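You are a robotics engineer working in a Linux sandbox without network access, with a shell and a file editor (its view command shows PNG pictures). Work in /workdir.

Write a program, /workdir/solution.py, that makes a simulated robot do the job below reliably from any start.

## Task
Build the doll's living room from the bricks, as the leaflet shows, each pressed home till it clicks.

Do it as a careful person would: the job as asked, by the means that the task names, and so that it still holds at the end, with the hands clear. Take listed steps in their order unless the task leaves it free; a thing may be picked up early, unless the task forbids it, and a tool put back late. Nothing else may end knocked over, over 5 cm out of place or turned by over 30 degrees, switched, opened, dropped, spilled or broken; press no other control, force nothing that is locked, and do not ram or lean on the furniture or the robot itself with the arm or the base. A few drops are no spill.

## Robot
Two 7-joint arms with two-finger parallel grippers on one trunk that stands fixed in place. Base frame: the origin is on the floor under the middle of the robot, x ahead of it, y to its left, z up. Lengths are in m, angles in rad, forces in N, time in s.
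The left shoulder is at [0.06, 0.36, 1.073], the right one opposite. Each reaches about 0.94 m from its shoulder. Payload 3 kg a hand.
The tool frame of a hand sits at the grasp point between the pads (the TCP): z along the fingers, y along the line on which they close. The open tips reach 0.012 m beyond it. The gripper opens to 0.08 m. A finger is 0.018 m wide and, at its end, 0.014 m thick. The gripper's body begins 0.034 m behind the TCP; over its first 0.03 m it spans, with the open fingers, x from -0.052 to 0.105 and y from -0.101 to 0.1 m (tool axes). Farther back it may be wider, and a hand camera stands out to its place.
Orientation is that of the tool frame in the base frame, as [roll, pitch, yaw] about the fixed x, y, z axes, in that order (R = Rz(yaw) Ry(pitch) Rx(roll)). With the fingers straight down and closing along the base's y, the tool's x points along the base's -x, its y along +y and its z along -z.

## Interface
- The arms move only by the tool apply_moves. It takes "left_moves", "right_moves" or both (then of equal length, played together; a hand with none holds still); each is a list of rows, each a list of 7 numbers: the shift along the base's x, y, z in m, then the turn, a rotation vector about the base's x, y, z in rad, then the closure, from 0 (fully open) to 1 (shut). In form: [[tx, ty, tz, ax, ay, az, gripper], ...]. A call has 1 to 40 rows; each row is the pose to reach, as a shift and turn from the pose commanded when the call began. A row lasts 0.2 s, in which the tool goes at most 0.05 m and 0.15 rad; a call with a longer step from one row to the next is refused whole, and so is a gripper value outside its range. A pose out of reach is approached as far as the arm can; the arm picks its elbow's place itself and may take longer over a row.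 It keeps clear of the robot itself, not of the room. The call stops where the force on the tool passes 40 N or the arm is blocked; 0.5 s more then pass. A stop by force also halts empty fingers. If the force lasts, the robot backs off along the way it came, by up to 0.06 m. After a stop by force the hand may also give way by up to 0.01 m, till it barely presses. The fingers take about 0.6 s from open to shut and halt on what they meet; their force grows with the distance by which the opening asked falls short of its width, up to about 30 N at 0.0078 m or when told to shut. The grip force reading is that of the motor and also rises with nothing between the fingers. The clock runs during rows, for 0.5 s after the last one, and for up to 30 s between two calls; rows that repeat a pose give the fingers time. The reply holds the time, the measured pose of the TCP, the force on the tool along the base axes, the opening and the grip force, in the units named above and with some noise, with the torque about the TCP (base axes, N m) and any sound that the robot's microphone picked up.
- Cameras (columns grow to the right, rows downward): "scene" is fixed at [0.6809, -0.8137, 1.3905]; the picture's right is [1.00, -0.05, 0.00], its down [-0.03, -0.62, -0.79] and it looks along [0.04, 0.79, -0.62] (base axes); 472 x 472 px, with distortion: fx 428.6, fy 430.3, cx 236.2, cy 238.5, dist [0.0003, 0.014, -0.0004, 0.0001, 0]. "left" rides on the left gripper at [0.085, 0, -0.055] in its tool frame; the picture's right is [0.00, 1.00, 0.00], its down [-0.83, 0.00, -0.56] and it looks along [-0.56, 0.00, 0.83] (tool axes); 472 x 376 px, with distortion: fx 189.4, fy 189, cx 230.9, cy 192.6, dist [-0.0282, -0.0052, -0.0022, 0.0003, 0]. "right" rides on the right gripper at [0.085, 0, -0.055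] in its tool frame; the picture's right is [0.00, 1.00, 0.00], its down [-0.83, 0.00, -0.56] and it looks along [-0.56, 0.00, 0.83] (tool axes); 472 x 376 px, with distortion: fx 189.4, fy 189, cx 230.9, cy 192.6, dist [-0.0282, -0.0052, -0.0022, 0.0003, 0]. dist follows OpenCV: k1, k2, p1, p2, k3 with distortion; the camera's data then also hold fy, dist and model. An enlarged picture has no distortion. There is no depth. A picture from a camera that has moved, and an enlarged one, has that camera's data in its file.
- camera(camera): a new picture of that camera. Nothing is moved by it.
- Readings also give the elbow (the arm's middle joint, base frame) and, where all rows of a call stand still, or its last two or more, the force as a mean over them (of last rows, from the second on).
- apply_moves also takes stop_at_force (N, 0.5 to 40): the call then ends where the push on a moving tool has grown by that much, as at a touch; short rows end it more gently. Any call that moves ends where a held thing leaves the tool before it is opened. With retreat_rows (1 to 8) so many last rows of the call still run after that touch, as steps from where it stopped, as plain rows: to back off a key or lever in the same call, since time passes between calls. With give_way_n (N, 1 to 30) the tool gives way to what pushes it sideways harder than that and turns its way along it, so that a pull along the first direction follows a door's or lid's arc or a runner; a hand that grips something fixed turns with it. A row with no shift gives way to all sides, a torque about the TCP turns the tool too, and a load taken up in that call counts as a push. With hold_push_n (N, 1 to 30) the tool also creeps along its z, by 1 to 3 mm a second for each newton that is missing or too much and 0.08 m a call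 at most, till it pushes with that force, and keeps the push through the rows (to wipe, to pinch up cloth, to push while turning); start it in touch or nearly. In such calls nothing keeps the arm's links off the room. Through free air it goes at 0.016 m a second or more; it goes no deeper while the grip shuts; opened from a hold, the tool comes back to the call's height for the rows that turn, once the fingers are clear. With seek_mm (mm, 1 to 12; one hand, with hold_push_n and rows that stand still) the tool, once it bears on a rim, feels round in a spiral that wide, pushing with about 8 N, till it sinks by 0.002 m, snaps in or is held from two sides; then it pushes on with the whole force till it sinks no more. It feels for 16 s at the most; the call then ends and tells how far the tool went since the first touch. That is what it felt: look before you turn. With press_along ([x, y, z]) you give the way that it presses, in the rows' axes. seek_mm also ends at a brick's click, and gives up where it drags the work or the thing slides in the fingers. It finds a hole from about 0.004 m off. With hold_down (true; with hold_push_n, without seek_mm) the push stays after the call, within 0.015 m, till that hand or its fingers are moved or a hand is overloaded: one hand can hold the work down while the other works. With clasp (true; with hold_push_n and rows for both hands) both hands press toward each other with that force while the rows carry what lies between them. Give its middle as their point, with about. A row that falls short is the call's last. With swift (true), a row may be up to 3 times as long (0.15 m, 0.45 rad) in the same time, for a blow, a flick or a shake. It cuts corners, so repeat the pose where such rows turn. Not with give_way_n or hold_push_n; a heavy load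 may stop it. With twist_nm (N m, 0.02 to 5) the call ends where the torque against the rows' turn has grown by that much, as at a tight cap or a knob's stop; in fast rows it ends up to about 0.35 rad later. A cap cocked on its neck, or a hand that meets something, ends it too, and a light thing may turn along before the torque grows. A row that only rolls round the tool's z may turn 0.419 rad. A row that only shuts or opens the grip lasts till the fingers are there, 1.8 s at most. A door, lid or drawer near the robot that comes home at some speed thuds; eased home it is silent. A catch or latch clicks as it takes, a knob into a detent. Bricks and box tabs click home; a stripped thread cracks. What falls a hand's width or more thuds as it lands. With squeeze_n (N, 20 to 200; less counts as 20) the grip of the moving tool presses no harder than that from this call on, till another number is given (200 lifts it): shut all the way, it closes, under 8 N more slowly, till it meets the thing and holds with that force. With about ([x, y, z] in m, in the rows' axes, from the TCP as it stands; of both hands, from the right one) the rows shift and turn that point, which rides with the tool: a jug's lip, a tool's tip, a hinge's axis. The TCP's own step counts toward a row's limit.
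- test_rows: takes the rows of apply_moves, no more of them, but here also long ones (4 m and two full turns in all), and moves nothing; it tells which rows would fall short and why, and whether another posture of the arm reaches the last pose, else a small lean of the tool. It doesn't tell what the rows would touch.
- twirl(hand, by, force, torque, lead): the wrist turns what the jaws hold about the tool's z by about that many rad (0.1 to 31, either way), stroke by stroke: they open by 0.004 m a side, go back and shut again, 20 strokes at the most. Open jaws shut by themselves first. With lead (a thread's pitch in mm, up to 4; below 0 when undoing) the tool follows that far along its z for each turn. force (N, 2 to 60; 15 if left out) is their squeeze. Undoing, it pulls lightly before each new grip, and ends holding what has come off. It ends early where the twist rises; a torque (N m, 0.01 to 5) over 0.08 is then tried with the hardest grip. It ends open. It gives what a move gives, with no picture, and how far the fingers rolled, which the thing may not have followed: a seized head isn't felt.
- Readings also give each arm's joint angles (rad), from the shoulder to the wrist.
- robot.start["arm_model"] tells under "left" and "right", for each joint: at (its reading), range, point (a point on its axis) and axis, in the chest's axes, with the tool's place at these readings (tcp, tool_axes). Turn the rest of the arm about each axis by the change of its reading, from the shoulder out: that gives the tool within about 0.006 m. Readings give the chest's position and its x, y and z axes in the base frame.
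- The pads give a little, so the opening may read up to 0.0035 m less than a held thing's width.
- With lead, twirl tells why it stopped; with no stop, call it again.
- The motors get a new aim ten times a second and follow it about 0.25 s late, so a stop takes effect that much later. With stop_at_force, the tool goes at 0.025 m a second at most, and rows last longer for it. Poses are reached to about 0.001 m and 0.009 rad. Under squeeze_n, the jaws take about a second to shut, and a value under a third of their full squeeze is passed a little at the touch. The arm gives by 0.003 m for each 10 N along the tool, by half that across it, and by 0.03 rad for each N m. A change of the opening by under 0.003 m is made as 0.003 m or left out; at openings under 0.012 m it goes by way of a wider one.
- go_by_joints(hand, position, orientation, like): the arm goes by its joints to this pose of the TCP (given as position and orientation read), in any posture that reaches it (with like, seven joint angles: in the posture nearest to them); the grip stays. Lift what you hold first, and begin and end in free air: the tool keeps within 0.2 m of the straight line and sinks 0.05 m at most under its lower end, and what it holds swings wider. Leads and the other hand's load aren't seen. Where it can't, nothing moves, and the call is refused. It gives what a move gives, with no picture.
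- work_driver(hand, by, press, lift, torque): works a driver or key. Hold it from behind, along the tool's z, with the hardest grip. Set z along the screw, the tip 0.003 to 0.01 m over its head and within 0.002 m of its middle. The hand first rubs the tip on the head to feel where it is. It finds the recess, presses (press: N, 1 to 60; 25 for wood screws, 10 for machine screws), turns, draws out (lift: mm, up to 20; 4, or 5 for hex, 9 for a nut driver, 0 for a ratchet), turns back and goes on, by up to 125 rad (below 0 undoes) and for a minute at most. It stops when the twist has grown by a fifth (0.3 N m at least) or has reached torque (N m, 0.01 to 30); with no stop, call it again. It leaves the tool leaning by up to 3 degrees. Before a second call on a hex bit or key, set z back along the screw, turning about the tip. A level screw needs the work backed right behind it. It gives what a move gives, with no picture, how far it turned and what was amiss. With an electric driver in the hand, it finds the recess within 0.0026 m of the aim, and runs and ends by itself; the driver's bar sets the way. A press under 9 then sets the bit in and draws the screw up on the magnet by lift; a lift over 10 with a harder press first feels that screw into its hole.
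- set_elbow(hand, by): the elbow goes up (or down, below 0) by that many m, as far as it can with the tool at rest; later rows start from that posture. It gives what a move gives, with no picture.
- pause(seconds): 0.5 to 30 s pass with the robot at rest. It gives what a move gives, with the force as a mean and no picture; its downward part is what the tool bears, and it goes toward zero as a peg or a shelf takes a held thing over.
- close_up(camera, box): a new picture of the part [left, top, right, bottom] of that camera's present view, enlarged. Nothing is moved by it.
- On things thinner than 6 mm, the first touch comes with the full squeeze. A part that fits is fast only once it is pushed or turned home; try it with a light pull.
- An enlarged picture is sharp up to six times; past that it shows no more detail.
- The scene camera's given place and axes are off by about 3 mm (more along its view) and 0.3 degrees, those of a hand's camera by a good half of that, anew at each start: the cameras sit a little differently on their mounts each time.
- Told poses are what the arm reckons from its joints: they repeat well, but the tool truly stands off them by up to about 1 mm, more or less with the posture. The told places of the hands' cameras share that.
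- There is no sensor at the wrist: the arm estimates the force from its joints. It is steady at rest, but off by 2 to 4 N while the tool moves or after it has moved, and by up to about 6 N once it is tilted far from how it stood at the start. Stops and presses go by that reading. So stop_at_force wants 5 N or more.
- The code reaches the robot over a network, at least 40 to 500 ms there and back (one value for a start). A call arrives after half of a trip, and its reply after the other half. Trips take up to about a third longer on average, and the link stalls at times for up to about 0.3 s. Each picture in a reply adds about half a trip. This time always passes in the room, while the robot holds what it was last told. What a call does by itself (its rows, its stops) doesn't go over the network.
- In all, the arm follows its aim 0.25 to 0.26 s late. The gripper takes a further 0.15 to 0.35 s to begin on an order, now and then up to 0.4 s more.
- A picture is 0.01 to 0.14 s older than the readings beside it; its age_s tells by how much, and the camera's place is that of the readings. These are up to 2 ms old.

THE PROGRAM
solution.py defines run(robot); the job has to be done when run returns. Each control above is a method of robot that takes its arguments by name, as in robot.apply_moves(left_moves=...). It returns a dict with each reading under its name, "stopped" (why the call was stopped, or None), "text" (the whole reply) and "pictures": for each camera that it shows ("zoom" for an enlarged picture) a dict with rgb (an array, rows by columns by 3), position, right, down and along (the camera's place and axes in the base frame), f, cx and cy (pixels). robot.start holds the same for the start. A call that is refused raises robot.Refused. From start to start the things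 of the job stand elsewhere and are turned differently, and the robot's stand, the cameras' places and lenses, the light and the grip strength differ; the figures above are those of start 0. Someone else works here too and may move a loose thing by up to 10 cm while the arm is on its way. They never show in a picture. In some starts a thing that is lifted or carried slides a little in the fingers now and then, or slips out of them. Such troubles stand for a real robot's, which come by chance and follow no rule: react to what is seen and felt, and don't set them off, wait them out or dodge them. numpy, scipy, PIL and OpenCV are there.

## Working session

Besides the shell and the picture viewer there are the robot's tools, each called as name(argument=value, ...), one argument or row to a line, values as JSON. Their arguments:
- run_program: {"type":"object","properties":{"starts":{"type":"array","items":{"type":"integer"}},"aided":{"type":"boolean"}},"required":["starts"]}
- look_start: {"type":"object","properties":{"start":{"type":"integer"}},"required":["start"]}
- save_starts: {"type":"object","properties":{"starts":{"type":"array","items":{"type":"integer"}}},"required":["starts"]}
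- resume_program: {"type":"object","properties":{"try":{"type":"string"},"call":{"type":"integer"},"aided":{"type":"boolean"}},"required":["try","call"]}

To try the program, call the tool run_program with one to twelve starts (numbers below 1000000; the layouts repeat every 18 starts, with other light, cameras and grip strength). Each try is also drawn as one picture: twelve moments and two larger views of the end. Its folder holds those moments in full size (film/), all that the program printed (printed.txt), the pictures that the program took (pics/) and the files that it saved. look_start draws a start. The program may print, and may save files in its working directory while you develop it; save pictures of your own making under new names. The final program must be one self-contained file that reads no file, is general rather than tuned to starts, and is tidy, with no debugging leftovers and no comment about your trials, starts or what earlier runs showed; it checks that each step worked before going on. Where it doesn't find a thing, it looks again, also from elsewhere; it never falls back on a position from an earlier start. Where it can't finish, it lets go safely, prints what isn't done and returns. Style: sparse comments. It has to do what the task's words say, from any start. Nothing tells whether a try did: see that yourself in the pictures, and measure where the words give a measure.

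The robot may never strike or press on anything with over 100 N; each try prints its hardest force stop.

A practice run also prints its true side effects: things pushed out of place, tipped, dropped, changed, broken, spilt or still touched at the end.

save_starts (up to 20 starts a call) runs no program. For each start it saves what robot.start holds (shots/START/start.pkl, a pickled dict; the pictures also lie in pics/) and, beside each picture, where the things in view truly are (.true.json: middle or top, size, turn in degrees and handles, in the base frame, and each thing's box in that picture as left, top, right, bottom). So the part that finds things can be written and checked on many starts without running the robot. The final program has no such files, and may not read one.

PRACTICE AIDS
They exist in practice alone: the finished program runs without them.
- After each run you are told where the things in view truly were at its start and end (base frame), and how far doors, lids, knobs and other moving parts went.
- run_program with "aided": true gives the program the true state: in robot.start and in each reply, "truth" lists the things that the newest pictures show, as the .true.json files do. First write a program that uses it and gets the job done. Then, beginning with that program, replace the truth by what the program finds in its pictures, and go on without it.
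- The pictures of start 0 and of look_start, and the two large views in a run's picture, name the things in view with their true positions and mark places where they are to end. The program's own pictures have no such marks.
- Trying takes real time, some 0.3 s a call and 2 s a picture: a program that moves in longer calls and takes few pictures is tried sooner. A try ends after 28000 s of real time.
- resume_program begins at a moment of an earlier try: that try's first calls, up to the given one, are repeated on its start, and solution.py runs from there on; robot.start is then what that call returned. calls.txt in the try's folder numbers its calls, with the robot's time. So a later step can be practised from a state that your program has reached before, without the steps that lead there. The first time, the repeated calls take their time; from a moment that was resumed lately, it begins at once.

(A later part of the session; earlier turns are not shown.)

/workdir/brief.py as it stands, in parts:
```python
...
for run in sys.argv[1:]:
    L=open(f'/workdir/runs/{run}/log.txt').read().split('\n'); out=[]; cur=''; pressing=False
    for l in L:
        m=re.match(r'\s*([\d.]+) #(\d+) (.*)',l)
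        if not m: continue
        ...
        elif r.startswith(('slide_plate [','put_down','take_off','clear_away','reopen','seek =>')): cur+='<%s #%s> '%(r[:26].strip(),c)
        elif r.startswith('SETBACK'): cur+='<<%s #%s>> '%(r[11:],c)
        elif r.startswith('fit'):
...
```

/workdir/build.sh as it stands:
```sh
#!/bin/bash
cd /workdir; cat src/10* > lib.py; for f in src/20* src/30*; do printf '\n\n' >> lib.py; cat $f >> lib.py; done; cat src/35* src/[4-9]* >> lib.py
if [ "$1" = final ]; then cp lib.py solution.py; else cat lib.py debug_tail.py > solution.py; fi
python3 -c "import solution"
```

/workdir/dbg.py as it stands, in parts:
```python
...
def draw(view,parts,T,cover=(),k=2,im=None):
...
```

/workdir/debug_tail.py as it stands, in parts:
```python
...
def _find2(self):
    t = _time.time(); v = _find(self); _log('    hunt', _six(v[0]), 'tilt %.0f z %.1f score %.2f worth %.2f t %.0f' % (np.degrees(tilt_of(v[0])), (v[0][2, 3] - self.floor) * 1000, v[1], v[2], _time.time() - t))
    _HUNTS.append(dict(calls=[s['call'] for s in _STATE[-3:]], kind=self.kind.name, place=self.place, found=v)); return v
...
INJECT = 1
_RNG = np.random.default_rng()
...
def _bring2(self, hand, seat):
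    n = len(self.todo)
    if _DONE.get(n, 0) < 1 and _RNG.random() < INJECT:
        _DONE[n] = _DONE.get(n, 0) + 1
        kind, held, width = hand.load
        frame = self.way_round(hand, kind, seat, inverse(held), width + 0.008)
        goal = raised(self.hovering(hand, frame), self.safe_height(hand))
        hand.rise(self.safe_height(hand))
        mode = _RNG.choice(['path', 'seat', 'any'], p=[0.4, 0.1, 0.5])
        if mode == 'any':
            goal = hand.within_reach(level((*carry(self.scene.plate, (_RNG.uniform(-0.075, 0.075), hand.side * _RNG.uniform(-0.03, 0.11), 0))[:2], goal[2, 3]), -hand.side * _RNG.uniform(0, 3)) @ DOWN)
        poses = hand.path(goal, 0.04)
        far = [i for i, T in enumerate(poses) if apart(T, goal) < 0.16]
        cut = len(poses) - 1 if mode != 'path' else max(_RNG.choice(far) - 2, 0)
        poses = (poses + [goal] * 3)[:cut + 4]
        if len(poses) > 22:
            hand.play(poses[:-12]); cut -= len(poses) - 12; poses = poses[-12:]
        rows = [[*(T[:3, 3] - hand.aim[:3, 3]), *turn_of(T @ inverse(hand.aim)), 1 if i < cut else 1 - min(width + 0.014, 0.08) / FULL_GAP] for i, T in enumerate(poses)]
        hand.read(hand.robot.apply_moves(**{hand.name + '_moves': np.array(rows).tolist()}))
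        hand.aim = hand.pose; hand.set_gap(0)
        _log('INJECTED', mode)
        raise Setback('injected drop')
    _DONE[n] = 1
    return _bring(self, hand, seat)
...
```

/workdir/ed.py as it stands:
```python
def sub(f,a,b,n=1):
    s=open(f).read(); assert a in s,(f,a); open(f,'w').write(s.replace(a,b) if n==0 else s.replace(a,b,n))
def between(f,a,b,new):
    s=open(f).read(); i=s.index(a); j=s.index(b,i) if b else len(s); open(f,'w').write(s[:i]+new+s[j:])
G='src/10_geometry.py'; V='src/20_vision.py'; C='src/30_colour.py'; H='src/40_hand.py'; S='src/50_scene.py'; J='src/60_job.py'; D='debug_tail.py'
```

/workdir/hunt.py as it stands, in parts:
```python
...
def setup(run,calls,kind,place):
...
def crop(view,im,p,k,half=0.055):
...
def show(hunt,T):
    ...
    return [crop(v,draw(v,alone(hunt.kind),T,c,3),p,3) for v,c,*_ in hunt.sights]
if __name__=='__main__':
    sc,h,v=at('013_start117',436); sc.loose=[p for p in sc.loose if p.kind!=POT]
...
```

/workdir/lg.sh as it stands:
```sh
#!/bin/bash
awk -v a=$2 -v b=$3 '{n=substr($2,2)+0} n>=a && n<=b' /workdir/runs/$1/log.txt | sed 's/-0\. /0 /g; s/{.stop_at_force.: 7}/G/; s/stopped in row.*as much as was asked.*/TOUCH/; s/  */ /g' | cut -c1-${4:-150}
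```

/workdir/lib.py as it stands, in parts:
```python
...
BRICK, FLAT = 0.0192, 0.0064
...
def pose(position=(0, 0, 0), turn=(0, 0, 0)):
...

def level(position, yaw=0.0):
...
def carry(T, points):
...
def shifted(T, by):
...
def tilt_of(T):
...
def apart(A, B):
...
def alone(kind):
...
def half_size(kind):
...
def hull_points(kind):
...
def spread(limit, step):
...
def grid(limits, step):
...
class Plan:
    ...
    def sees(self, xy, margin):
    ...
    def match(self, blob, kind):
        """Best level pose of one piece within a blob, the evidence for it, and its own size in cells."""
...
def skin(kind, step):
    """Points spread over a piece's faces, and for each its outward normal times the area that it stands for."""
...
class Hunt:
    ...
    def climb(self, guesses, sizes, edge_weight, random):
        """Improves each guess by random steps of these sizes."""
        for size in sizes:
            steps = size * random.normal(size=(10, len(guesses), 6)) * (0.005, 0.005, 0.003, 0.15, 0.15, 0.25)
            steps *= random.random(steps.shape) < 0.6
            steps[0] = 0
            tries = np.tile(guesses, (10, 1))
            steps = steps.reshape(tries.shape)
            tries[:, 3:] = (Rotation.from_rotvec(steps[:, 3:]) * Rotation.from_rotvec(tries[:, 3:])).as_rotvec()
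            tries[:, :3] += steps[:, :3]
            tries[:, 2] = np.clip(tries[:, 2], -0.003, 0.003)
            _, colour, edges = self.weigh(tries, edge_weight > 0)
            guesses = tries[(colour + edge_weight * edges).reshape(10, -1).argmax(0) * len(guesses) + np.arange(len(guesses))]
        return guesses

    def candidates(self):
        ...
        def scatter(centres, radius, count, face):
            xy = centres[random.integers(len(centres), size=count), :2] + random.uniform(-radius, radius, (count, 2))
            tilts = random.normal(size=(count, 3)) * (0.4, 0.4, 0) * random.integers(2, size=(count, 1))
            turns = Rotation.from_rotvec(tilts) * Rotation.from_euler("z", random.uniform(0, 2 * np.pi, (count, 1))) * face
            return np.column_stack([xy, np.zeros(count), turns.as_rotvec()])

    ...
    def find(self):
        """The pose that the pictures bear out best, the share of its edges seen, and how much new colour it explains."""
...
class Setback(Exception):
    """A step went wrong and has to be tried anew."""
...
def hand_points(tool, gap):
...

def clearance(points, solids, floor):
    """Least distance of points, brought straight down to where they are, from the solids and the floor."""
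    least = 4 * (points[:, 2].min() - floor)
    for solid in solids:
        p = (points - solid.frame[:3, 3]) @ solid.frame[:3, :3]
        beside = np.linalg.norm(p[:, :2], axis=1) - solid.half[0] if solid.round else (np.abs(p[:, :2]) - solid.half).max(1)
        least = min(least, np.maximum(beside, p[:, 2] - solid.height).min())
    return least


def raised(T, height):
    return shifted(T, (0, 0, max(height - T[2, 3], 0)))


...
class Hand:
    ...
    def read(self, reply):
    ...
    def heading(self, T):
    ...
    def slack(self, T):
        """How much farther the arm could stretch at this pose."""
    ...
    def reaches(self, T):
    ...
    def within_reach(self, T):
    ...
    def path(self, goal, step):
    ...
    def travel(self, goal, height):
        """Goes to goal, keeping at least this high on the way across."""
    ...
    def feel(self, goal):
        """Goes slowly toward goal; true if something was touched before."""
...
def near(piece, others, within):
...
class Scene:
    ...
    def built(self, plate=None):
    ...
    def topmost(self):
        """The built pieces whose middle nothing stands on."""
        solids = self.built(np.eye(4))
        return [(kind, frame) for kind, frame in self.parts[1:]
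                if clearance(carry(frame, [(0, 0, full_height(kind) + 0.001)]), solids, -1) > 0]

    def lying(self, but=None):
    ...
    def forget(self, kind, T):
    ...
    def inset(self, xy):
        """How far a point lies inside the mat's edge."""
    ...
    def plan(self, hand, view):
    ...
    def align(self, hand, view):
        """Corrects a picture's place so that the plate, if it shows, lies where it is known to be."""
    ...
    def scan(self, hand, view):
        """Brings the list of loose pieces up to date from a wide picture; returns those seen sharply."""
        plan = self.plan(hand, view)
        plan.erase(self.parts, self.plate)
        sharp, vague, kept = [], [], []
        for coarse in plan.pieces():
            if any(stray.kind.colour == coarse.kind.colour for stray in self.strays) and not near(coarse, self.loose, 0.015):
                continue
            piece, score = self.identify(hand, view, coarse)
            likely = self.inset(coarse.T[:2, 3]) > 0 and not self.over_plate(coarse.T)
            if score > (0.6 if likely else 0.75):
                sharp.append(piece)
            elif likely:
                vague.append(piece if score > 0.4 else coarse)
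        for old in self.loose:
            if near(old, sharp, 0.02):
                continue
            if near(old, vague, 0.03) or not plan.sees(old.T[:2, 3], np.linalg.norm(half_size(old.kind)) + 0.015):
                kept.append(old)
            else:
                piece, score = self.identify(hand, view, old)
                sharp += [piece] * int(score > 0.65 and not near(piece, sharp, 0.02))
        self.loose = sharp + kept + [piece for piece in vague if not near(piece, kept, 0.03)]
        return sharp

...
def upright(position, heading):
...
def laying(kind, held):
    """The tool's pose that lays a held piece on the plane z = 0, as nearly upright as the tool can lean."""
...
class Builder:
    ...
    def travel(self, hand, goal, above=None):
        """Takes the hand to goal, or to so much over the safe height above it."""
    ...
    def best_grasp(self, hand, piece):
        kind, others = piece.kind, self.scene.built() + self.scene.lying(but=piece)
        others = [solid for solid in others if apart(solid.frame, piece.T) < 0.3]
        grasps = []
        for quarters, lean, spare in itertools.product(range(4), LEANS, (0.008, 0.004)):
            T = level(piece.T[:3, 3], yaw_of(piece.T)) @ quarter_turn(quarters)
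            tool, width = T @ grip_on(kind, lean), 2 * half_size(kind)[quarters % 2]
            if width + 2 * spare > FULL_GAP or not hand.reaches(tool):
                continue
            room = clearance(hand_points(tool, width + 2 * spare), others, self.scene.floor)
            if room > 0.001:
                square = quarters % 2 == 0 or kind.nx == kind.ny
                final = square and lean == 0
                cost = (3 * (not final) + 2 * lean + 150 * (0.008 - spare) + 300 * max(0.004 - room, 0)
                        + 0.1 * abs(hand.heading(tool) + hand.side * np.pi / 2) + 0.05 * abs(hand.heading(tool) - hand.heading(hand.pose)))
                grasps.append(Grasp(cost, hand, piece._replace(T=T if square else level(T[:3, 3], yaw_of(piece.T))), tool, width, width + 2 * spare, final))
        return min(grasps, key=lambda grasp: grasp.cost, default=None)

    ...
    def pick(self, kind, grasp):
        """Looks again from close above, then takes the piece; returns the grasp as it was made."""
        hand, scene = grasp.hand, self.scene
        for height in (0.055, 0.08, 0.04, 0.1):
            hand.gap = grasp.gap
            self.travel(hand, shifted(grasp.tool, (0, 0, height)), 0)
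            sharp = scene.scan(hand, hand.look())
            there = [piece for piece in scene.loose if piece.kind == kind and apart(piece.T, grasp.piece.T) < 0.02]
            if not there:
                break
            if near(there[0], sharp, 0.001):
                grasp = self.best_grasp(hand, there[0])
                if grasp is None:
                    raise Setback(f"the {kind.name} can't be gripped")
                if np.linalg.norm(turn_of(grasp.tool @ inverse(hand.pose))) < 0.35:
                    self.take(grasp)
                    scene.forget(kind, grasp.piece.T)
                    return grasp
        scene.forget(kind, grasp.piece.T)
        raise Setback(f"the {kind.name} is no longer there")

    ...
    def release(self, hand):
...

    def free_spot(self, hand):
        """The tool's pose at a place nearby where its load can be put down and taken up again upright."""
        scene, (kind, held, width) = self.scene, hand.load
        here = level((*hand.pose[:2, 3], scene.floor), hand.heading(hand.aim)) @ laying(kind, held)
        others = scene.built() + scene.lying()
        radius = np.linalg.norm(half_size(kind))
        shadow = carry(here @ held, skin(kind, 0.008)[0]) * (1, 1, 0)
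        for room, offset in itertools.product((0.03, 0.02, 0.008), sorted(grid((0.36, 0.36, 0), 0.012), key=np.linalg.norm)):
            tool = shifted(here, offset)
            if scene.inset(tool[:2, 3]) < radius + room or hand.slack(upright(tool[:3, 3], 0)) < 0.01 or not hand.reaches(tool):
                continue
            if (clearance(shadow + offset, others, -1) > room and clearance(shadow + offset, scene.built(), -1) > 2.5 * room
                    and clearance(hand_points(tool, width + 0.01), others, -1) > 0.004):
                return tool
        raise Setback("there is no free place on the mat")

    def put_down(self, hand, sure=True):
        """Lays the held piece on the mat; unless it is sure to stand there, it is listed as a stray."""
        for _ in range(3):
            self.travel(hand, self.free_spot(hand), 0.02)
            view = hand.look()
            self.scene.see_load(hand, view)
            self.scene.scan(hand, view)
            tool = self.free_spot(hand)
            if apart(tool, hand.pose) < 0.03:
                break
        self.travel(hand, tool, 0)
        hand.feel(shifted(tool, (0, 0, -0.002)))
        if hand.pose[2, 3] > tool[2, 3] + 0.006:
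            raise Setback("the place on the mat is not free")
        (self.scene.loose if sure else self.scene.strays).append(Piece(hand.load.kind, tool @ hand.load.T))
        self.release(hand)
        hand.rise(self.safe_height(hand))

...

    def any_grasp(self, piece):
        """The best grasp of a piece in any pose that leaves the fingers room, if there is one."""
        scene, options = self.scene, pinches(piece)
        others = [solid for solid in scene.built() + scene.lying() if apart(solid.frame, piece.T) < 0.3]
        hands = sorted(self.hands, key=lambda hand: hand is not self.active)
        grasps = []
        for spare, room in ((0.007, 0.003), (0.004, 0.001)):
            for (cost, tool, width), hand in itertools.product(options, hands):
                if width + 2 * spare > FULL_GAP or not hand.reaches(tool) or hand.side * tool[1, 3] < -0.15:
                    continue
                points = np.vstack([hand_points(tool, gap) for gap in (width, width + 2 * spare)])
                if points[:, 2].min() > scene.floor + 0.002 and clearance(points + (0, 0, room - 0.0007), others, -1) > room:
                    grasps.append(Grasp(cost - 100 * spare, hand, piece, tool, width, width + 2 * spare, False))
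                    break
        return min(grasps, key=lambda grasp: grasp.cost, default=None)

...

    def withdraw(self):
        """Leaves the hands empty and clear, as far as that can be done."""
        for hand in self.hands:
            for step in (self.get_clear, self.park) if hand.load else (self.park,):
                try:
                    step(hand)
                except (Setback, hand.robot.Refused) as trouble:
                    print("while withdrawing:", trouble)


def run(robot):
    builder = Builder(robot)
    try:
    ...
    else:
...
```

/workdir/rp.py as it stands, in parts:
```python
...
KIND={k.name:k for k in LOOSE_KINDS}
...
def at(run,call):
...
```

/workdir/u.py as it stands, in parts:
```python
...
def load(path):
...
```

run_program(
  starts=[108,109,110,111],
)

```text
start 108: the program ran to its end; ended at 841 s after 441 calls; force stops 0; side effects: dolls on the floor; dolls on the floor; picture: runs/015_start108/film.png
truly, at the start (base frame, m): beige base plate middle [0.751, -0.018, 0.751], turned -88.0 degrees; red two-by-three brick middle [0.859, 0.352, 0.758], turned -88.0 degrees; red two-by-three brick middle [0.738, 0.344, 0.758], turned 94.0 degrees; red two-by-three brick middle [0.759, -0.189, 0.758], turned 90.0 degrees; red two-by-three brick middle [0.707, -0.38, 0.758], turned 91.0 degrees; red two-by-three brick middle [0.824, -0.187, 0.758], turned -88.0 degrees; red two-by-three brick middle [0.737, 0.268, 0.758], turned -87.0 degrees; blue two-by-two building tile middle [0.802, 0.281, 0.749], turned 90.0 degrees; white two-by-two building tile middle [0.76, -0.258, 0.749], turned -84.0 degrees; white two-by-two building tile middle [0.831, -0.331, 0.749], turned -92.0 degrees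; blue two-by-two building tile middle [0.679, 0.165, 0.749], turned 92.0 degrees; red one-by-four brick middle [0.667, 0.243, 0.758], turned 92.0 degrees; red one-by-four brick middle [0.663, 0.337, 0.758], turned 93.0 degrees; red two-by-three brick middle [0.795, 0.349, 0.758], turned 96.0 degrees; red two-by-three brick middle [0.823, -0.262, 0.758], turned -86.0 degrees; white two-by-two brick middle [0.865, 0.283, 0.758], turned 93.0 degrees
truly, at the end (base frame, m): 
trying again: injected drop
trying again: injected drop
trying again: injected drop
trying again: injected drop
trying again: injected drop
trying again: injected drop
trying again: there is no free place on the mat
trying again: there is no free place on the mat
trying again: there is no free place on the mat
trying again: there is no free place on the mat
trying again: there is no free place on the mat
trying again: there is no free place on the mat
trying again: there is no free place on the mat
trying again: there is no free place on the mat
stopped: there is no free place on the mat
while withdrawing: there is no free place on the mat
while withdrawing: stopped in row 3 (right hand): the held thing left the tool; the commanded pose is now the measured one
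not built: the last 15 pieces of the leaflet, from the red 2x3 brick on
clicks 5 pulled [-0.08  -0.002  0.   ]
sim 841 real 1728

start 109: the program ran to its end; ended at 625 s after 323 calls; force stops 0; side effects: none; picture: runs/015_start109/film.png
truly, at the start (base frame, m): beige base plate middle [0.759, -0.029, 0.751], turned -89.0 degrees; red two-by-three brick middle [0.87, 0.34, 0.758], turned -89.0 degrees; red two-by-three brick middle [0.749, 0.334, 0.758], turned 94.0 degrees; red two-by-three brick middle [0.765, -0.199, 0.758], turned 89.0 degrees; red two-by-three brick middle [0.711, -0.39, 0.758], turned 91.0 degrees; red two-by-three brick middle [0.831, -0.198, 0.758], turned -89.0 degrees; red two-by-three brick middle [0.747, 0.258, 0.758], turned -87.0 degrees; blue two-by-two building tile middle [0.812, 0.27, 0.749], turned 90.0 degrees; white two-by-two building tile middle [0.766, -0.269, 0.749], turned -85.0 degrees; white two-by-two building tile middle [0.836, -0.342, 0.749], turned -92.0 degrees; blue two-by-two building tile middle [0.688, 0.155, 0.749], turned 92.0 degrees; red one-by-four brick middle [0.677, 0.233, 0.758], turned 92.0 degrees; red one-by-four brick middle [0.673, 0.328, 0.758], turned 93.0 degrees; red two-by-three brick middle [0.806, 0.338, 0.758], turned 96.0 degrees; red two-by-three brick middle [0.828, -0.273, 0.758], turned -87.0 degrees; white two-by-two brick middle [0.875, 0.272, 0.758], turned 92.0 degrees
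truly, at the end (base frame, m): beige base plate middle [0.69, 0.01, 0.751], turned -89.0 degrees; red two-by-three brick middle [0.87, 0.34, 0.758], turned -89.0 degrees; red two-by-three brick middle [0.729, 0.027, 0.764], turned -179.0 degrees; red two-by-three brick middle [0.73, -0.005, 0.764], turned -179.0 degrees; red two-by-three brick middle [0.711, -0.39, 0.758], turned 91.0 degrees; red two-by-three brick middle [0.831, -0.198, 0.758], turned -89.0 degrees; red two-by-three brick middle [0.747, 0.258, 0.758], turned -87.0 degrees; blue two-by-two building tile middle [0.812, 0.27, 0.749], turned 90.0 degrees; white two-by-two building tile middle [0.766, -0.269, 0.749], turned -85.0 degrees; white two-by-two building tile middle [0.836, -0.342, 0.749], turned -92.0 degrees; blue two-by-two building tile middle [0.688, 0.155, 0.749], turned 92.0 degrees; red one-by-four brick middle [0.677, 0.233, 0.758], turned 92.0 degrees; red one-by-four brick middle [0.673, 0.328, 0.758], turned 93.0 degrees; red two-by-three brick middle [0.749, 0.264, 0.781], turned 21.0 degrees; red two-by-three brick middle [0.731, -0.037, 0.764], turned -179.0 degrees; white two-by-two brick middle [0.875, 0.272, 0.758], turned 92.0 degrees
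trying again: injected drop
trying again: injected drop
trying again: injected drop
trying again: injected drop
trying again: the red 2x3 brick is no longer there
trying again: the red 2x3 brick is no longer there
trying again: the red 2x3 brick is no longer there
trying again: the red 2x3 brick is no longer there
trying again: the red 2x3 brick is no longer there
trying again: the red 2x3 brick is no longer there
trying again: the red 2x3 brick is no longer there
trying again: the red 2x3 brick is no longer there
stopped: the red 2x3 brick is no longer there
not built: the last 17 pieces of the leaflet, from the red 2x3 brick on
clicks 3 pulled [-0.07   0.038  0.   ]
sim 625 real 1188

start 110: the program ran to its end; ended at 193 s after 85 calls; force stops 0; side effects: dolls is still touched; picture: runs/015_start110/film.png
truly, at the start (base frame, m): beige base plate middle [0.76, -0.017, 0.751], turned -89.0 degrees; red two-by-three brick middle [0.875, 0.351, 0.758], turned -89.0 degrees; red two-by-three brick middle [0.753, 0.345, 0.758], turned 93.0 degrees; red two-by-three brick middle [0.766, -0.188, 0.758], turned 89.0 degrees; red two-by-three brick middle [0.71, -0.378, 0.758], turned 90.0 degrees; red two-by-three brick middle [0.831, -0.187, 0.758], turned -89.0 degrees; red two-by-three brick middle [0.751, 0.27, 0.758], turned -88.0 degrees; blue two-by-two building tile middle [0.816, 0.281, 0.749], turned 89.0 degrees; white two-by-two building tile middle [0.766, -0.257, 0.749], turned -85.0 degrees; white two-by-two building tile middle [0.835, -0.331, 0.749], turned -93.0 degrees; blue two-by-two building tile middle [0.691, 0.167, 0.749], turned 91.0 degrees; red one-by-four brick middle [0.68, 0.246, 0.758], turned 91.0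 degrees; red one-by-four brick middle [0.678, 0.34, 0.758], turned 92.0 degrees; red two-by-three brick middle [0.81, 0.349, 0.758], turned 95.0 degrees; red two-by-three brick middle [0.828, -0.262, 0.758], turned -87.0 degrees; white two-by-two brick middle [0.879, 0.282, 0.758], turned 92.0 degrees
truly, at the end (base frame, m): beige base plate middle [0.69, 0.012, 0.751], turned -89.0 degrees; red two-by-three brick middle [0.875, 0.351, 0.758], turned -89.0 degrees; red two-by-three brick middle [0.753, 0.345, 0.758], turned 93.0 degrees; red two-by-three brick middle [0.766, -0.188, 0.758], turned 89.0 degrees; red two-by-three brick middle [0.71, -0.378, 0.758], turned 90.0 degrees; red two-by-three brick middle [0.831, -0.187, 0.758], turned -89.0 degrees; red two-by-three brick middle [0.751, 0.27, 0.758], turned -88.0 degrees; blue two-by-two building tile middle [0.816, 0.281, 0.749], turned 89.0 degrees; white two-by-two building tile middle [0.766, -0.257, 0.749], turned -85.0 degrees; white two-by-two building tile middle [0.835, -0.331, 0.749], turned -93.0 degrees; blue two-by-two building tile middle [0.691, 0.167, 0.749], turned 91.0 degrees; red one-by-four brick middle [0.68, 0.246, 0.758], turned 91.0 degrees; red one-by-four brick middle [0.678, 0.34, 0.758], turned 92.0 degrees; red two-by-three brick middle [0.597, 0.422, 0.981], turned -35.0 degrees; red two-by-three brick middle [0.828, -0.262, 0.758], turned -87.0 degrees; white two-by-two brick middle [0.879, 0.282, 0.758], turned 92.0 degrees
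trying again: injected drop
trying again: there is no free place on the mat
trying again: there is no free place on the mat
trying again: there is no free place on the mat
trying again: there is no free place on the mat
trying again: there is no free place on the mat
trying again: there is no free place on the mat
trying again: there is no free place on the mat
trying again: there is no free place on the mat
stopped: there is no free place on the mat
while withdrawing: there is no free place on the mat
not built: the last 20 pieces of the leaflet, from the red 2x3 brick on
clicks 0 pulled [-0.069  0.029  0.   ]
sim 192 real 339

start 111: the program ran to its end; ended at 1238 s after 543 calls; force stops 0; side effects: none; picture: runs/015_start111/film.png
truly, at the start (base frame, m): beige base plate middle [0.76, -0.007, 0.751], turned -89.0 degrees; red two-by-three brick middle [0.873, 0.362, 0.758], turned -89.0 degrees; red two-by-three brick middle [0.751, 0.356, 0.758], turned 93.0 degrees; red two-by-three brick middle [0.767, -0.177, 0.758], turned 89.0 degrees; red two-by-three brick middle [0.712, -0.367, 0.758], turned 91.0 degrees; red two-by-three brick middle [0.832, -0.176, 0.758], turned -89.0 degrees; red two-by-three brick middle [0.75, 0.28, 0.758], turned -87.0 degrees; blue two-by-two building tile middle [0.815, 0.292, 0.749], turned 89.0 degrees; white two-by-two building tile middle [0.767, -0.247, 0.749], turned -85.0 degrees; white two-by-two building tile middle [0.837, -0.32, 0.749], turned -92.0 degrees; blue two-by-two building tile middle [0.691, 0.177, 0.749], turned 92.0 degrees; red one-by-four brick middle [0.679, 0.256, 0.758], turned 91.0 degrees; red one-by-four brick middle [0.676, 0.35, 0.758], turned 93.0 degrees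; red two-by-three brick middle [0.809, 0.36, 0.758], turned 95.0 degrees; red two-by-three brick middle [0.829, -0.251, 0.758], turned -87.0 degrees; white two-by-two brick middle [0.877, 0.293, 0.758], turned 92.0 degrees
truly, at the end (base frame, m): beige base plate middle [0.7, 0.032, 0.751], turned -82.0 degrees; red two-by-three brick middle [0.873, 0.362, 0.758], turned -89.0 degrees; red two-by-three brick middle [0.733, 0.085, 0.764], turned -172.0 degrees; red two-by-three brick middle [0.742, 0.022, 0.764], turned -172.0 degrees; red two-by-three brick middle [0.746, -0.01, 0.764], turned 8.0 degrees; red two-by-three brick middle [0.832, -0.176, 0.758], turned -89.0 degrees; red two-by-three brick middle [0.738, 0.054, 0.764], turned 8.0 degrees; blue two-by-two building tile middle [0.815, 0.292, 0.749], turned 89.0 degrees; white two-by-two building tile middle [0.73, 0.052, 0.775], turned -82.0 degrees; white two-by-two building tile middle [0.707, -0.096, 0.749], turned 167.0 degrees; blue two-by-two building tile middle [0.691, 0.177, 0.749], turned 92.0 degrees; red one-by-four brick middle [0.679, 0.256, 0.758], turned 91.0 degrees; red one-by-four brick middle [0.676, 0.35, 0.758], turned 93.0 degrees; red two-by-three brick middle [0.729, 0.117, 0.764], turned 8.0 degrees; red two-by-three brick middle [0.751, -0.042, 0.764], turned 8.0 degrees; white two-by-two brick middle [0.878, 0.293, 0.758], turned 92.0 degrees
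trying again: injected drop
trying again: injected drop
trying again: injected drop
trying again: injected drop
trying again: injected drop
trying again: injected drop
trying again: injected drop
trying again: injected drop
trying again: there is no free place on the mat
trying again: there is no free place on the mat
trying again: there is no free place on the mat
trying again: there is no free place on the mat
trying again: there is no free place on the mat
trying again: there is no free place on the mat
trying again: there is no free place on the mat
trying again: there is no free place on the mat
stopped: there is no free place on the mat
while withdrawing: there is no free place on the mat
while withdrawing: stopped in row 6 (right hand): the held thing left the tool; the commanded pose is now the measured one
not built: the last 13 pieces of the leaflet, from the white tile on
clicks 7 pulled [-0.06   0.037  0.   ]
sim 1237 real 2818
```

```bash
cd /workdir; cat > hs.py <<'E'
from hunt import *
import re
def hunts(run): return pickle.load(open(f'/workdir/runs/{run}/hunts.pkl','rb'))
def story(run):
    out=[]
    for l in open(f'/workdir/runs/{run}/log.txt'):
        m=re.match(r'\s*([\d.]+) #(\d+) (.*)',l)
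        if not m: out.append(l.rstrip()); continue
        t,c,r=m.groups(); r=r.strip()
        if r.startswith('INJ'): out.append('#%s %s %s'%(c,cur,r[9:]))
        elif r.startswith('add ==='): cur=r[13:r.index('[')]
        elif r.startswith('hunt'): out[-1]+=' | #%s %s'%(c,re.sub(r'\.\d\d| \|.*\]','',r[5:r.index(']')+1])+r[r.index(']')+1:].replace('tilt ','/').replace('score ','s').replace('worth ','w'))
        elif r.startswith('any_grasp'): out[-1]+=' G('+' '.join(r.split()[2:13:2][:1]+r.split()[4:13:2])+')'
        elif r.startswith('SETBACK') and 'inject' not in r:
            if not out: out.append('')
            if r[11:] not in out[-1]: out[-1]+=' <<%s #%s>>'%(r[11:],c)
    return '\n'.join(out)
def sheet(run,name='v/a.png',only=None):
    ims=[]
    for h in hunts(run):
        if only and h['calls'][-1] not in only: continue
        kind=KIND[h['kind']]; T=h['found'][0]; row=[]
        for c in h['calls'][::2] if not only else h['calls']:
            sc,hd,v=at(run,c); sc.plate=at(run,h['calls'][0])[0].plate; sc.align(hd,v)
            im=crop(v,draw(v,alone(kind),T,sc.built(),3),carry(T,(0,0,0.01)),3,0.06)
            row.append(cv2.resize(im,(220,220),interpolation=cv2.INTER_AREA))
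        im=np.hstack(row); cv2.putText(im,'%d %.2f'%(h['calls'][-1],h['found'][1]),(3,16),0,0.55,(255,255,0),1); ims.append(im)
    return ims
if __name__=='__main__':
    for r in sys.argv[1:]: print(r); print(story(r))
E
python3 hs.py 015_start108 015_start109 015_start110 015_start111 | cut -c1-700
python3 - <<'E'
from hs import *
ims=sum((sheet(r) for r in ('015_start108','015_start109','015_start110')),[])
montage(ims[:28],'v/a.png',4,1)
E
```

```text
015_start108
#48 0 red 2x3 brick  seat | #59 [730 36 756 /6 z 9.7 s0.94 w1.08 t 4 G(right 7.76 0.048 0.062 92 -0) | #80 [731 -126 744 /1 z -1.6 s0.97 w1.04 t 5
#116 1 red 2x3 brick  path | #127 [731 -21 756 /0 z 9.5 s0.95 w1.06 t 5 G(right 7.64 0.048 0.062 91 -0) | #147 [732 -119 745 /1 z -0.6 s0.97 w1.05 t 4
#183 2 red 2x3 brick  any | #194 [709 15 803 /146 z 57.1 s0.57 w-0.10 t 6
#253 3 red 2x3 brick  path | #264 [726 126 753 /26 z 6.6 s0.97 w1.08 t 6 G(left 7.72 0.048 0.062 -74 -0) | #284 [760 353 746 /0 z -0.2 s0.94 w1.06 t 5
#325 4 red 2x3 brick  any | #336 [719 9 798 /146 z 51.5 s0.62 w-0.02 t 6
#404 5 red 2x3 brick  any | #415 [825 -25 760 /90 z 14.2 s0.89 w0.91 t 6 G(right 10.89 0.048 0.062 5 -20) <<put_down there is no free place on the mat #420>>
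015_start109
#48 0 red 2x3 brick  path | #59 [755 131 746 /0 z -0.7 s0.97 w1.08 t 4
#87 1 red 2x3 brick  path | #98 [736 -50 757 /0 z 9.8 s0.95 w1.05 t 5 G(right 7.64 0.048 0.062 70 -0) | #118 [783 -397 747 /0 z -0.0 s0.97 w1.02 t 5
#149 2 red 2x3 brick  any | #160 [684 -55 757 /0 z 10.2 s0.93 w1.07 t 5 G(right 7.64 0.032 0.046 -84 -0) | #181 [768 -162 747 /1 z -0.5 s0.99 w1.08 t 4
#222 3 red 2x3 brick  path | #233 [746 258 747 /0 z -0.3 s0.47 w1.06 t 6 <<pick the red 2x3 brick is no longer there #241>>
015_start110
#48 0 red 2x3 brick  any | #59 [629 11 756 /27 z 7.8 s0.94 w0.95 t 4 G(left 9.96 0.036 0.050 -36 -0) <<put_down there is no free place on the mat #64>>
015_start111
#48 0 red 2x3 brick  path | #59 [755 139 755 /12 z 4.8 s0.97 w1.08 t 5 G(left 7.70 0.032 0.046 32 -0) | #82 [809 357 750 /0 z -0.1 s0.96 w1.09 t 5
#116 1 red 2x3 brick  any | #127 [649 4 759 /0 z 9.4 s0.95 w1.05 t 4 G(right 7.66 0.032 0.046 199 -0) | #148 [769 -128 749 /0 z -0.9 s0.96 w1.06 t 4
#184 2 red 2x3 brick  any | #195 [656 -43 760 /0 z 9.9 s0.95 w1.12 t 5 G(right 7.62 0.032 0.046 -52 -0) | #216 [765 -138 750 /0 z 0.1 s0.97 w1.12 t 5
#247 3 red 2x3 brick  path | #258 [732 107 759 /1 z 9.6 s0.92 w1.08 t 6 G(left 7.71 0.048 0.062 -91 -0) | #278 [746 278 748 /2 z -2.2 s0.82 w1.02 t 6
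#307 4 red 2x3 brick  any | #318 [739 78 779 /0 z 29.2 s0.92 w0.21 t 6 G(left 7.65 0.048 0.062 -120 -0) | #338 [755 274 750 /0 z -0.2 s0.72 w0.98 t 5
#368 5 red 2x3 brick  any | #379 [738 -66 757 /14 z 6.8 s0.95 w1.06 t 5 G(right 9.38 0.050 0.064 63 -0) | #399 [726 -358 750 /0 z 0.0 s0.97 w1.09 t 5
#428 6 white tile  seat | #440 [730 48 780 /2 z 29.9 s0.98 w1.34 t 3 G(left 8.29 0.032 0.046 -172 -0) | #460 [745 281 748 /2 z -2.0 s0.83 w1.18 t 3
#505 7 white tile  any | #516 [715 2 768 /52 z 17.9 s0.98 w0.97 t 2 G(right 9.12 0.032 0.040 8 -10) <<put_down there is no free place on the mat #522>>
```

View /workdir/v/a.png

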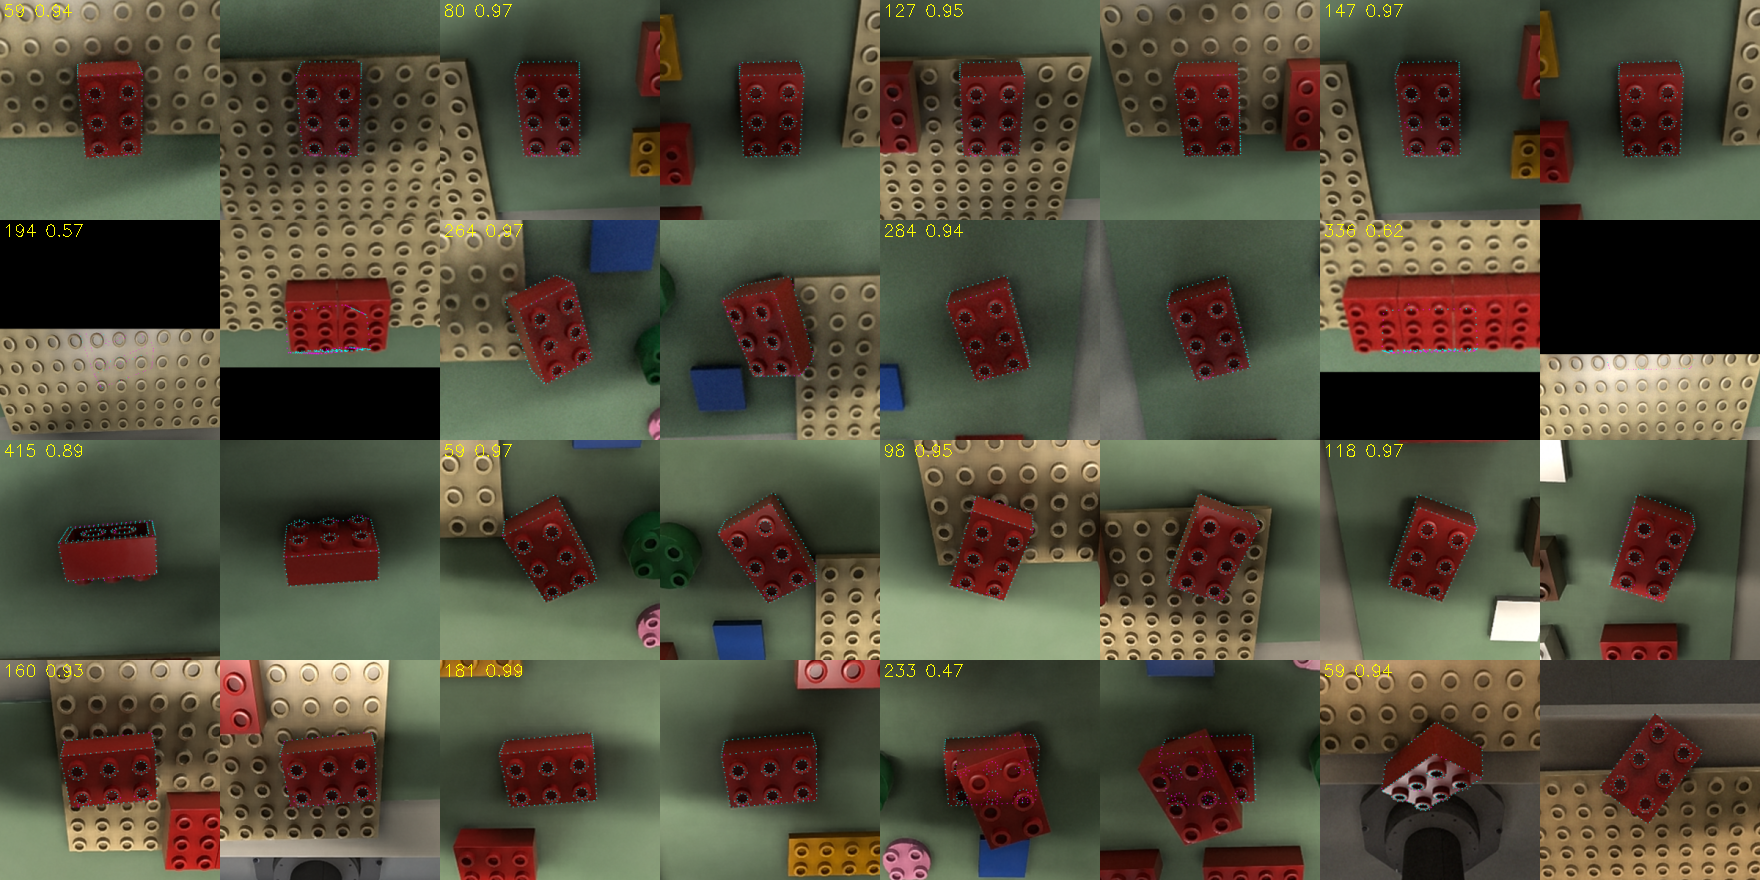

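```bash
cd /workdir && ./lg.sh 015_start108 416 421 170 | grep -v identify; echo ...; ./lg.sh 015_start108 437 441 170 | grep -v identify; echo; ./lg.sh 015_start111 517 523 170 | grep -v identify;  echo ...; ./lg.sh 015_start111 539 543 170 | grep -v identify
```

```text
 803.1 #416 mv r 6 [ 32.1 10. -36. ] [ 0.8 -20. 4.6] -> [0.8159, -0.0266, 0.8406] F [-0.4, -0.1, 0.6] o 0.0615 0.0 
 803.1 #417 close_up {'camera': 'right', 'box': [104, 64, 359, 268]} 
 803.1 #417 fit see_shift red 2x3 brick [0.47 0.66 0.30 | 0.01 0.66 -0.01] 0.99
 803.1 #417 see_shift => [0.5 0.7 0.3]
 804.7 #418 mv r 4 [ 0.7 1.7 -36.7] [0 0. -0.] -> [0.8167, -0.0252, 0.8032] F [-0.6, 1.4, 0.7] o 0.0615 0.0 
 806.7 #419 mv r 7 [ -0.1 0.3 -23.2] [0 0. -0.] -> [0.8165, -0.0249, 0.7801] F [-0.7, 0.7, 1.0] o 0.0615 0.1 G 
 808.3 #420 mv r 3 [0. 0. 0.] [0 0. 0.] -> [0.8165, -0.0249, 0.7802] F [-0.7, 0.7, 1.0] o 0.0473 30.7 
 808.3 #420 put_down 
 808.3 #420 SETBACK in put_down there is no free place on the mat
 808.3 #420 recover 
 810.1 #421 mv r 5 [ 0. 0. 43.1] [ 0. 0 -0.] -> [0.8164, -0.024, 0.8235] F [-0.7, -0.2, 0.2] o 0.0473 29.9 
...
 833.6 #437 camera {'camera': 'right'} 
 833.6 #437 fit track_plate base plate [-0.02 -0.00 -0.00 | -0.00 0.00 -0.01] 1.00
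 833.6 #437 misfit 0.0000
 833.6 #437 put_down 
 833.6 #437 SETBACK in put_down there is no free place on the mat
 833.6 #437 withdraw 
 836.6 #438 mv l 1 [-0.1 -1.2 0.1] [ 0. 0. -0.] -> [0.5995, 0.4192, 0.9873] F [-2.3, -2.5, 1.1] o 0.0799 0.0 
 837.4 #439 mv r 1 [0. 0. 0.1] [ 0. 0 -0.] -> [0.8159, -0.0246, 0.8961] F [-0.6, -0.4, 0.9] o 0.0473 30.4 
 837.4 #439 take_stock 
 837.4 #440 camera {'camera': 'right'} 
 837.4 #440 fit track_plate base plate [-0.04 0.01 0.00 | 0.00 -0.00 -0.02] 1.00
 837.4 #440 misfit 0.0000
 837.4 #440 put_down 
 837.4 #440 SETBACK in put_down there is no free place on the mat
 841.0 #441 mv r 14 [-215.8 -395. 90.1] [-1.6 19.9 0 ] -> [0.7803, -0.0893, 0.911] F [-0.3, 0.4, 0.8] o 0.0 22.2 ['heard: thud', 'stopped in row 3 (right hand): the held 

1180.7 #517 mv r 20 [ -1.7 6.5 -28.2] [ 10.1 3.5 -141.2] -> [0.7088, -0.0006, 0.8484] F [0.8, -0.2, -0.2] o 0.0399 0.0 
1182.5 #518 mv r 5 [-0.4 1.4 -6.2] [ 0.7 -1.7 -30.9] -> [0.7082, 0.0009, 0.8417] F [1.8, -0.4, -0.3] o 0.0399 0.2 
1182.5 #519 close_up {'camera': 'right', 'box': [108, 83, 353, 279]} 
1182.5 #519 fit see_shift white tile [0.21 0.30 0.09 | -0.04 0.06 0.03] 0.91
1182.5 #519 see_shift => [0.2 0.3 0.1]
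1184.8 #520 mv r 4 [ 0.5 0.9 -34.3] [0 0. -0.] -> [0.7095, 0.0012, 0.8079] F [0.2, -0.8, 0.2] o 0.0399 0.1 
1187.6 #521 mv r 10 [ -0.8 0.6 -36.9] [0 0. 0.] -> [0.7083, 0.002, 0.7707] F [0.7, 0.1, 0.9] o 0.0399 0.1 G 
1189.5 #522 mv r 3 [0. 0. 0.] [ 0. 0. -0.] -> [0.7083, 0.002, 0.7706] F [0.6, 0.1, 0.9] o 0.0312 25.9 
1189.5 #522 put_down 
1189.5 #522 SETBACK in put_down there is no free place on the mat
1189.5 #522 recover 
1191.3 #523 mv r 4 [ 0. 0. 38.5] [ 0. 0 -0.] -> [0.708, 0.0017, 0.8094] F [0.6, 0.4, -0.8] o 0.0312 25.9 
...
1226.4 #539 camera {'camera': 'right'} 
1226.4 #539 fit track_plate base plate [0.00 -0.03 0.28 | -0.05 0.06 0.00] 0.87
1226.4 #539 misfit 0.0000
1226.4 #539 put_down 
1226.4 #539 SETBACK in put_down there is no free place on the mat
1226.4 #539 withdraw 
1231.0 #540 mv l 1 [ 0.2 -0.7 -0.5] [0 0 -0.] -> [0.5992, 0.4184, 0.9858] F [0.3, 0.5, 0.6] o 0.0801 0.0 
1232.0 #541 mv r 1 [0. 0. 0.1] [ 0. 0 0.] -> [0.7085, 0.0019, 0.8969] F [0.7, 0.5, -1.0] o 0.0312 25.9 
1232.0 #541 take_stock 
1232.0 #542 camera {'camera': 'right'} 
1232.0 #542 fit track_plate base plate [0.06 0.13 0.31 | -0.05 0.04 0.03] 0.87
1232.0 #542 misfit 0.0000
1232.0 #542 put_down 
1232.0 #542 SETBACK in put_down there is no free place on the mat
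1237.4 #543 mv r 14 [-107.6 -422.4 89.1] [-1.3 9.9 0. ] -> [0.6666, -0.1613, 0.9314] F [1.4, -0.3, -0.4] o 0.0 20.3 ['heard: thud', 'stopped in row 6 (right hand): the he
```

```bash
cd /workdir && python3 - <<'E'
from ed import *
X='src/35_stray.py'
between(H,"def clearance(","def raised(",'''def distances(points, solids):
    """How near each point comes to the solids when it is brought straight down to where it is."""
    least = np.ones(len(points))
    for solid in solids:
        p = (points - solid.frame[:3, 3]) @ solid.frame[:3, :3]
        beside = np.linalg.norm(p[:, :2], axis=1) - solid.half[0] if solid.round else (np.abs(p[:, :2]) - solid.half).max(1)
        least = np.minimum(least, np.maximum(beside, p[:, 2] - solid.height))
    return least


def clearance(points, solids):
    return distances(points, solids).min()


''')
import re
for f in (S,J):
    s=open(f).read(); s=s.replace(", -1)",")") if f==J else s.replace("solids, -1)","solids)"); open(f,'w').write(s)
sub(J,"room = clearance(hand_points(tool, width + 2 * spare), others, self.scene.floor)","room = clearance(hand_points(tool, width + 2 * spare), others)")
between(J,"    def free_spot(self, hand):","    def put_down(",'''    def free_spot(self, hand):
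        """The tool's pose at a roomy place nearby where its load can be put down and, if possible, taken up upright."""
        scene, (kind, held, width) = self.scene, hand.load
        laid, others, size = laying(kind, held), scene.built() + scene.lying(), half_size(kind).mean()
        spots = grid((0.36, 0.6, 0), 0.012) + (*hand.pose[:2, 3], scene.floor)
        insets = np.array([scene.inset(spot) for spot in spots]) - half_size(kind).max()
        rooms = np.minimum.reduce([insets + 0.01, distances(spots, scene.lying()) - size, (distances(spots, scene.built()) - size) / 2.5])
        options = []
        for spot, room in zip(spots[rooms > 0.005], rooms[rooms > 0.005]):
            cost = np.linalg.norm(spot[:2] - hand.pose[:2, 3]) + 15 * max(0.03 - room, 0) + (hand.slack(upright(spot, 0)) < 0.005)
            options += [(cost + 0.06 * abs(turn), spot, turn) for turn in spread(np.pi, np.pi / 4)]
        shadow = carry(laid @ held, skin(kind, 0.008)[0]) * (1, 1, 0)
        for _, spot, turn in sorted(options, key=lambda option: option[0]):
            place = level(spot, hand.heading(hand.aim) + turn)
            if (hand.reaches(place @ laid) and clearance(carry(place, shadow), others) > 0.006
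                    and clearance(hand_points(place @ laid, width + 0.01), others) > 0.004):
                return place @ laid
        raise Setback("there is no free place on the mat")

''')
sub(J,"            if apart(tool, hand.pose) < 0.03:\n","            if apart(tool, hand.pose) < 0.03 and abs(hand.heading(tool) - hand.heading(hand.pose)) < 0.1:\n")
sub(J,'''        scene.forget(kind, grasp.piece.T)
        raise Setback(f"the {kind.name} is no longer there")
''','''        scene.forget(kind, grasp.piece.T)
        scene.strays += there
        raise Setback(f"the {kind.name} is not seen plainly" if there else f"the {kind.name} is no longer there")
''')
sub(S,'''        sharp, vague, kept = [], [], []
''','''        sharp, vague, kept = [], [], []
        astray = {stray.kind.colour for stray in self.strays}
''')
sub(S,"if any(stray.kind.colour == coarse.kind.colour for stray in self.strays) and not near(coarse, self.loose, 0.015):","if coarse.kind.colour in astray and not near(coarse, self.loose, 0.015):")
sub(S,"            if near(old, vague, 0.03) or not plan.sees(","            if near(old, vague, 0.03) or near(old, self.strays, 0.15) or not plan.sees(")
sub(X,"tries[:, 2] = np.clip(tries[:, 2], -0.003, 0.003)","tries[:, 2] = np.clip(tries[:, 2], -0.003, 0.03)")
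sub(X,"return np.column_stack([xy, np.zeros(count), turns.as_rotvec()])","return np.column_stack([xy, np.maximum(random.uniform(-0.06, 0.025, count), 0), turns.as_rotvec()])")
between(J,"    def withdraw(self):","def run(robot)",'''    def let_go(self, hand):
        """Sets what the hand still holds on whatever is below it."""
        if hand.load:
            hand.feel(shifted(hand.aim, (0, 0, self.scene.floor - hand.aim[2, 3])))
            self.release(hand)

    def withdraw(self):
        """Leaves the hands empty and clear, as far as that can be done."""
        for hand in sorted(self.hands, key=lambda hand: hand is not self.active):
            for step in ([self.get_clear] if hand.load else []) + [self.let_go, self.park]:
                try:
                    step(hand)
                except (Setback, hand.robot.Refused) as trouble:
                    print("while withdrawing:", trouble)


''')
sub(D,"_RNG.random() < INJECT:","_RNG.random() < INJECT * (0.25 if n > 14 else 0.6):")
sub(D,"mode = _RNG.choice(['path', 'seat', 'any'], p=[0.4, 0.1, 0.5])","mode = _RNG.choice(['path', 'seat', 'any', 'tilt'], p=[0.4, 0.1, 0.3, 0.2] if kind.height == BRICK else [0.5, 0.15, 0.35, 0])")
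sub(D,"_RNG.uniform(-0.075, 0.075)","_RNG.uniform(max(-0.075, 0.69 - self.scene.plate[0, 3]), 0.075)")
sub(D,"        poses = hand.path(goal, 0.04)\n","""        if mode == 'tilt':
            goal = upright((0.8, 0.2 * hand.side, self.scene.floor + 0.075), -hand.side * _RNG.uniform(1.9, 2.6)) @ pose(turn=(0, 1.1, 0))
            goal = hand.within_reach(goal); hand.travel(raised(goal, self.scene.floor + 0.15), self.scene.floor + 0.15)
        poses = hand.path(goal, 0.04)
""")
E
grep -n "clearance(" src/*.py | cut -c1-170; grep -n ", -1" src/6*; git diff --no-index --stat src_013 src | tail -1; ./build.sh
cat > rehunt.py <<'E'
from hs import *
import lib
def rehunt(run,h):
    hunt,got=setup(run,h['calls'],KIND[h['kind']],h['place']); return hunt
if __name__=='__main__':
    ims=[]
    for a in sys.argv[1:]:
        run,*cs=a.split(':')
        for h in hunts(run):
            if cs and str(h['calls'][-1]) not in cs: continue
            hunt=rehunt(run,h); t=time.time(); r=hunt.find(); T=r[0]; O=h['found'][0]
            d=cdist(carry(T,hull_points(hunt.kind)),carry(O,hull_points(hunt.kind))).min(1).max()
            print(run,h['calls'][-1],h['kind'],'tilt %.0f z %.1f'%(np.degrees(tilt_of(T)),(T[2,3]-hunt.floor)*1000),np.round(r[1:],2),'was',np.round(h['found'][1:],2),'moved %.1f'%(d*1000),'t %.0f'%(time.time()-t))
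            ims+=show(hunt,T)
    montage(ims[:36],'v/a.png',6,1)
E
python3 rehunt.py 015_start109:233 015_start108:194:336:415 015_start111:318:338:516:440
```

```text
src/40_hand.py:38:def clearance(points, solids):
src/50_scene.py:48:                if clearance(carry(frame, [(0, 0, full_height(kind) + 0.001)]), solids) > 0]
src/60_job.py:161:                if clearance(swept, [solid]) < np.clip(clearance(rim, [solid]) - 0.002, 0.004, 0.012)]
src/60_job.py:199:            if clearance(points, scene.built()[1:] + scene.lying()) > 0.004:
src/60_job.py:244:            room = clearance(hand_points(tool, width + 2 * spare), others)
src/60_job.py:337:            if (hand.reaches(place @ laid) and clearance(carry(place, shadow), others) > 0.006
src/60_job.py:338:                    and clearance(hand_points(place @ laid, width + 0.01), others) > 0.004):
src/60_job.py:416:                if points[:, 2].min() > scene.floor + 0.002 and clearance(points + (0, 0, room - 0.0007), others) > room:
src/60_job.py:453:            room = clearance(hand_points(there, gap), self.scene.built() + self.scene.lying())
4:BACK_LEANS = np.radians([-20, -10])
169:            corners = [shifted(scene.plate, shift + 0.004 * np.array(d)) for d in ((1, 1, 0), (1, -1, 0), (-1, 0, 0))]
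218:        hand.move(shifted(hand.aim, shift), 0.008, hold_push_n=6, press_along=[0, 0, -1])
015_start109 233 red 2x3 brick tilt 0 z 22.7 [0.95 1.08] was [0.47 1.06] moved 26.0 t 7
015_start108 194 red 2x3 brick tilt 146 z 55.8 [ 0.56 -0.08] was [ 0.57 -0.1 ] moved 4.7 t 7
015_start108 336 red 2x3 brick tilt 146 z 55.9 [ 0.58 -0.03] was [ 0.62 -0.02] moved 30.5 t 6
015_start108 415 red 2x3 brick tilt 90 z 14.0 [0.88 0.92] was [0.89 0.91] moved 0.2 t 6
015_start111 318 red 2x3 brick tilt 0 z 29.1 [0.92 0.22] was [0.92 0.21] moved 0.1 t 5
015_start111 338 red 2x3 brick tilt 1 z -0.1 [0.72 0.98] was [0.72 0.98] moved 0.8 t 6
015_start111 440 white tile tilt 2 z 29.7 [0.97 1.34] was [0.98 1.34] moved 0.4 t 3
015_start111 516 white tile tilt 52 z 17.9 [0.98 0.97] was [0.98 0.97] moved 0.1 t 3bash: git: command not found
```

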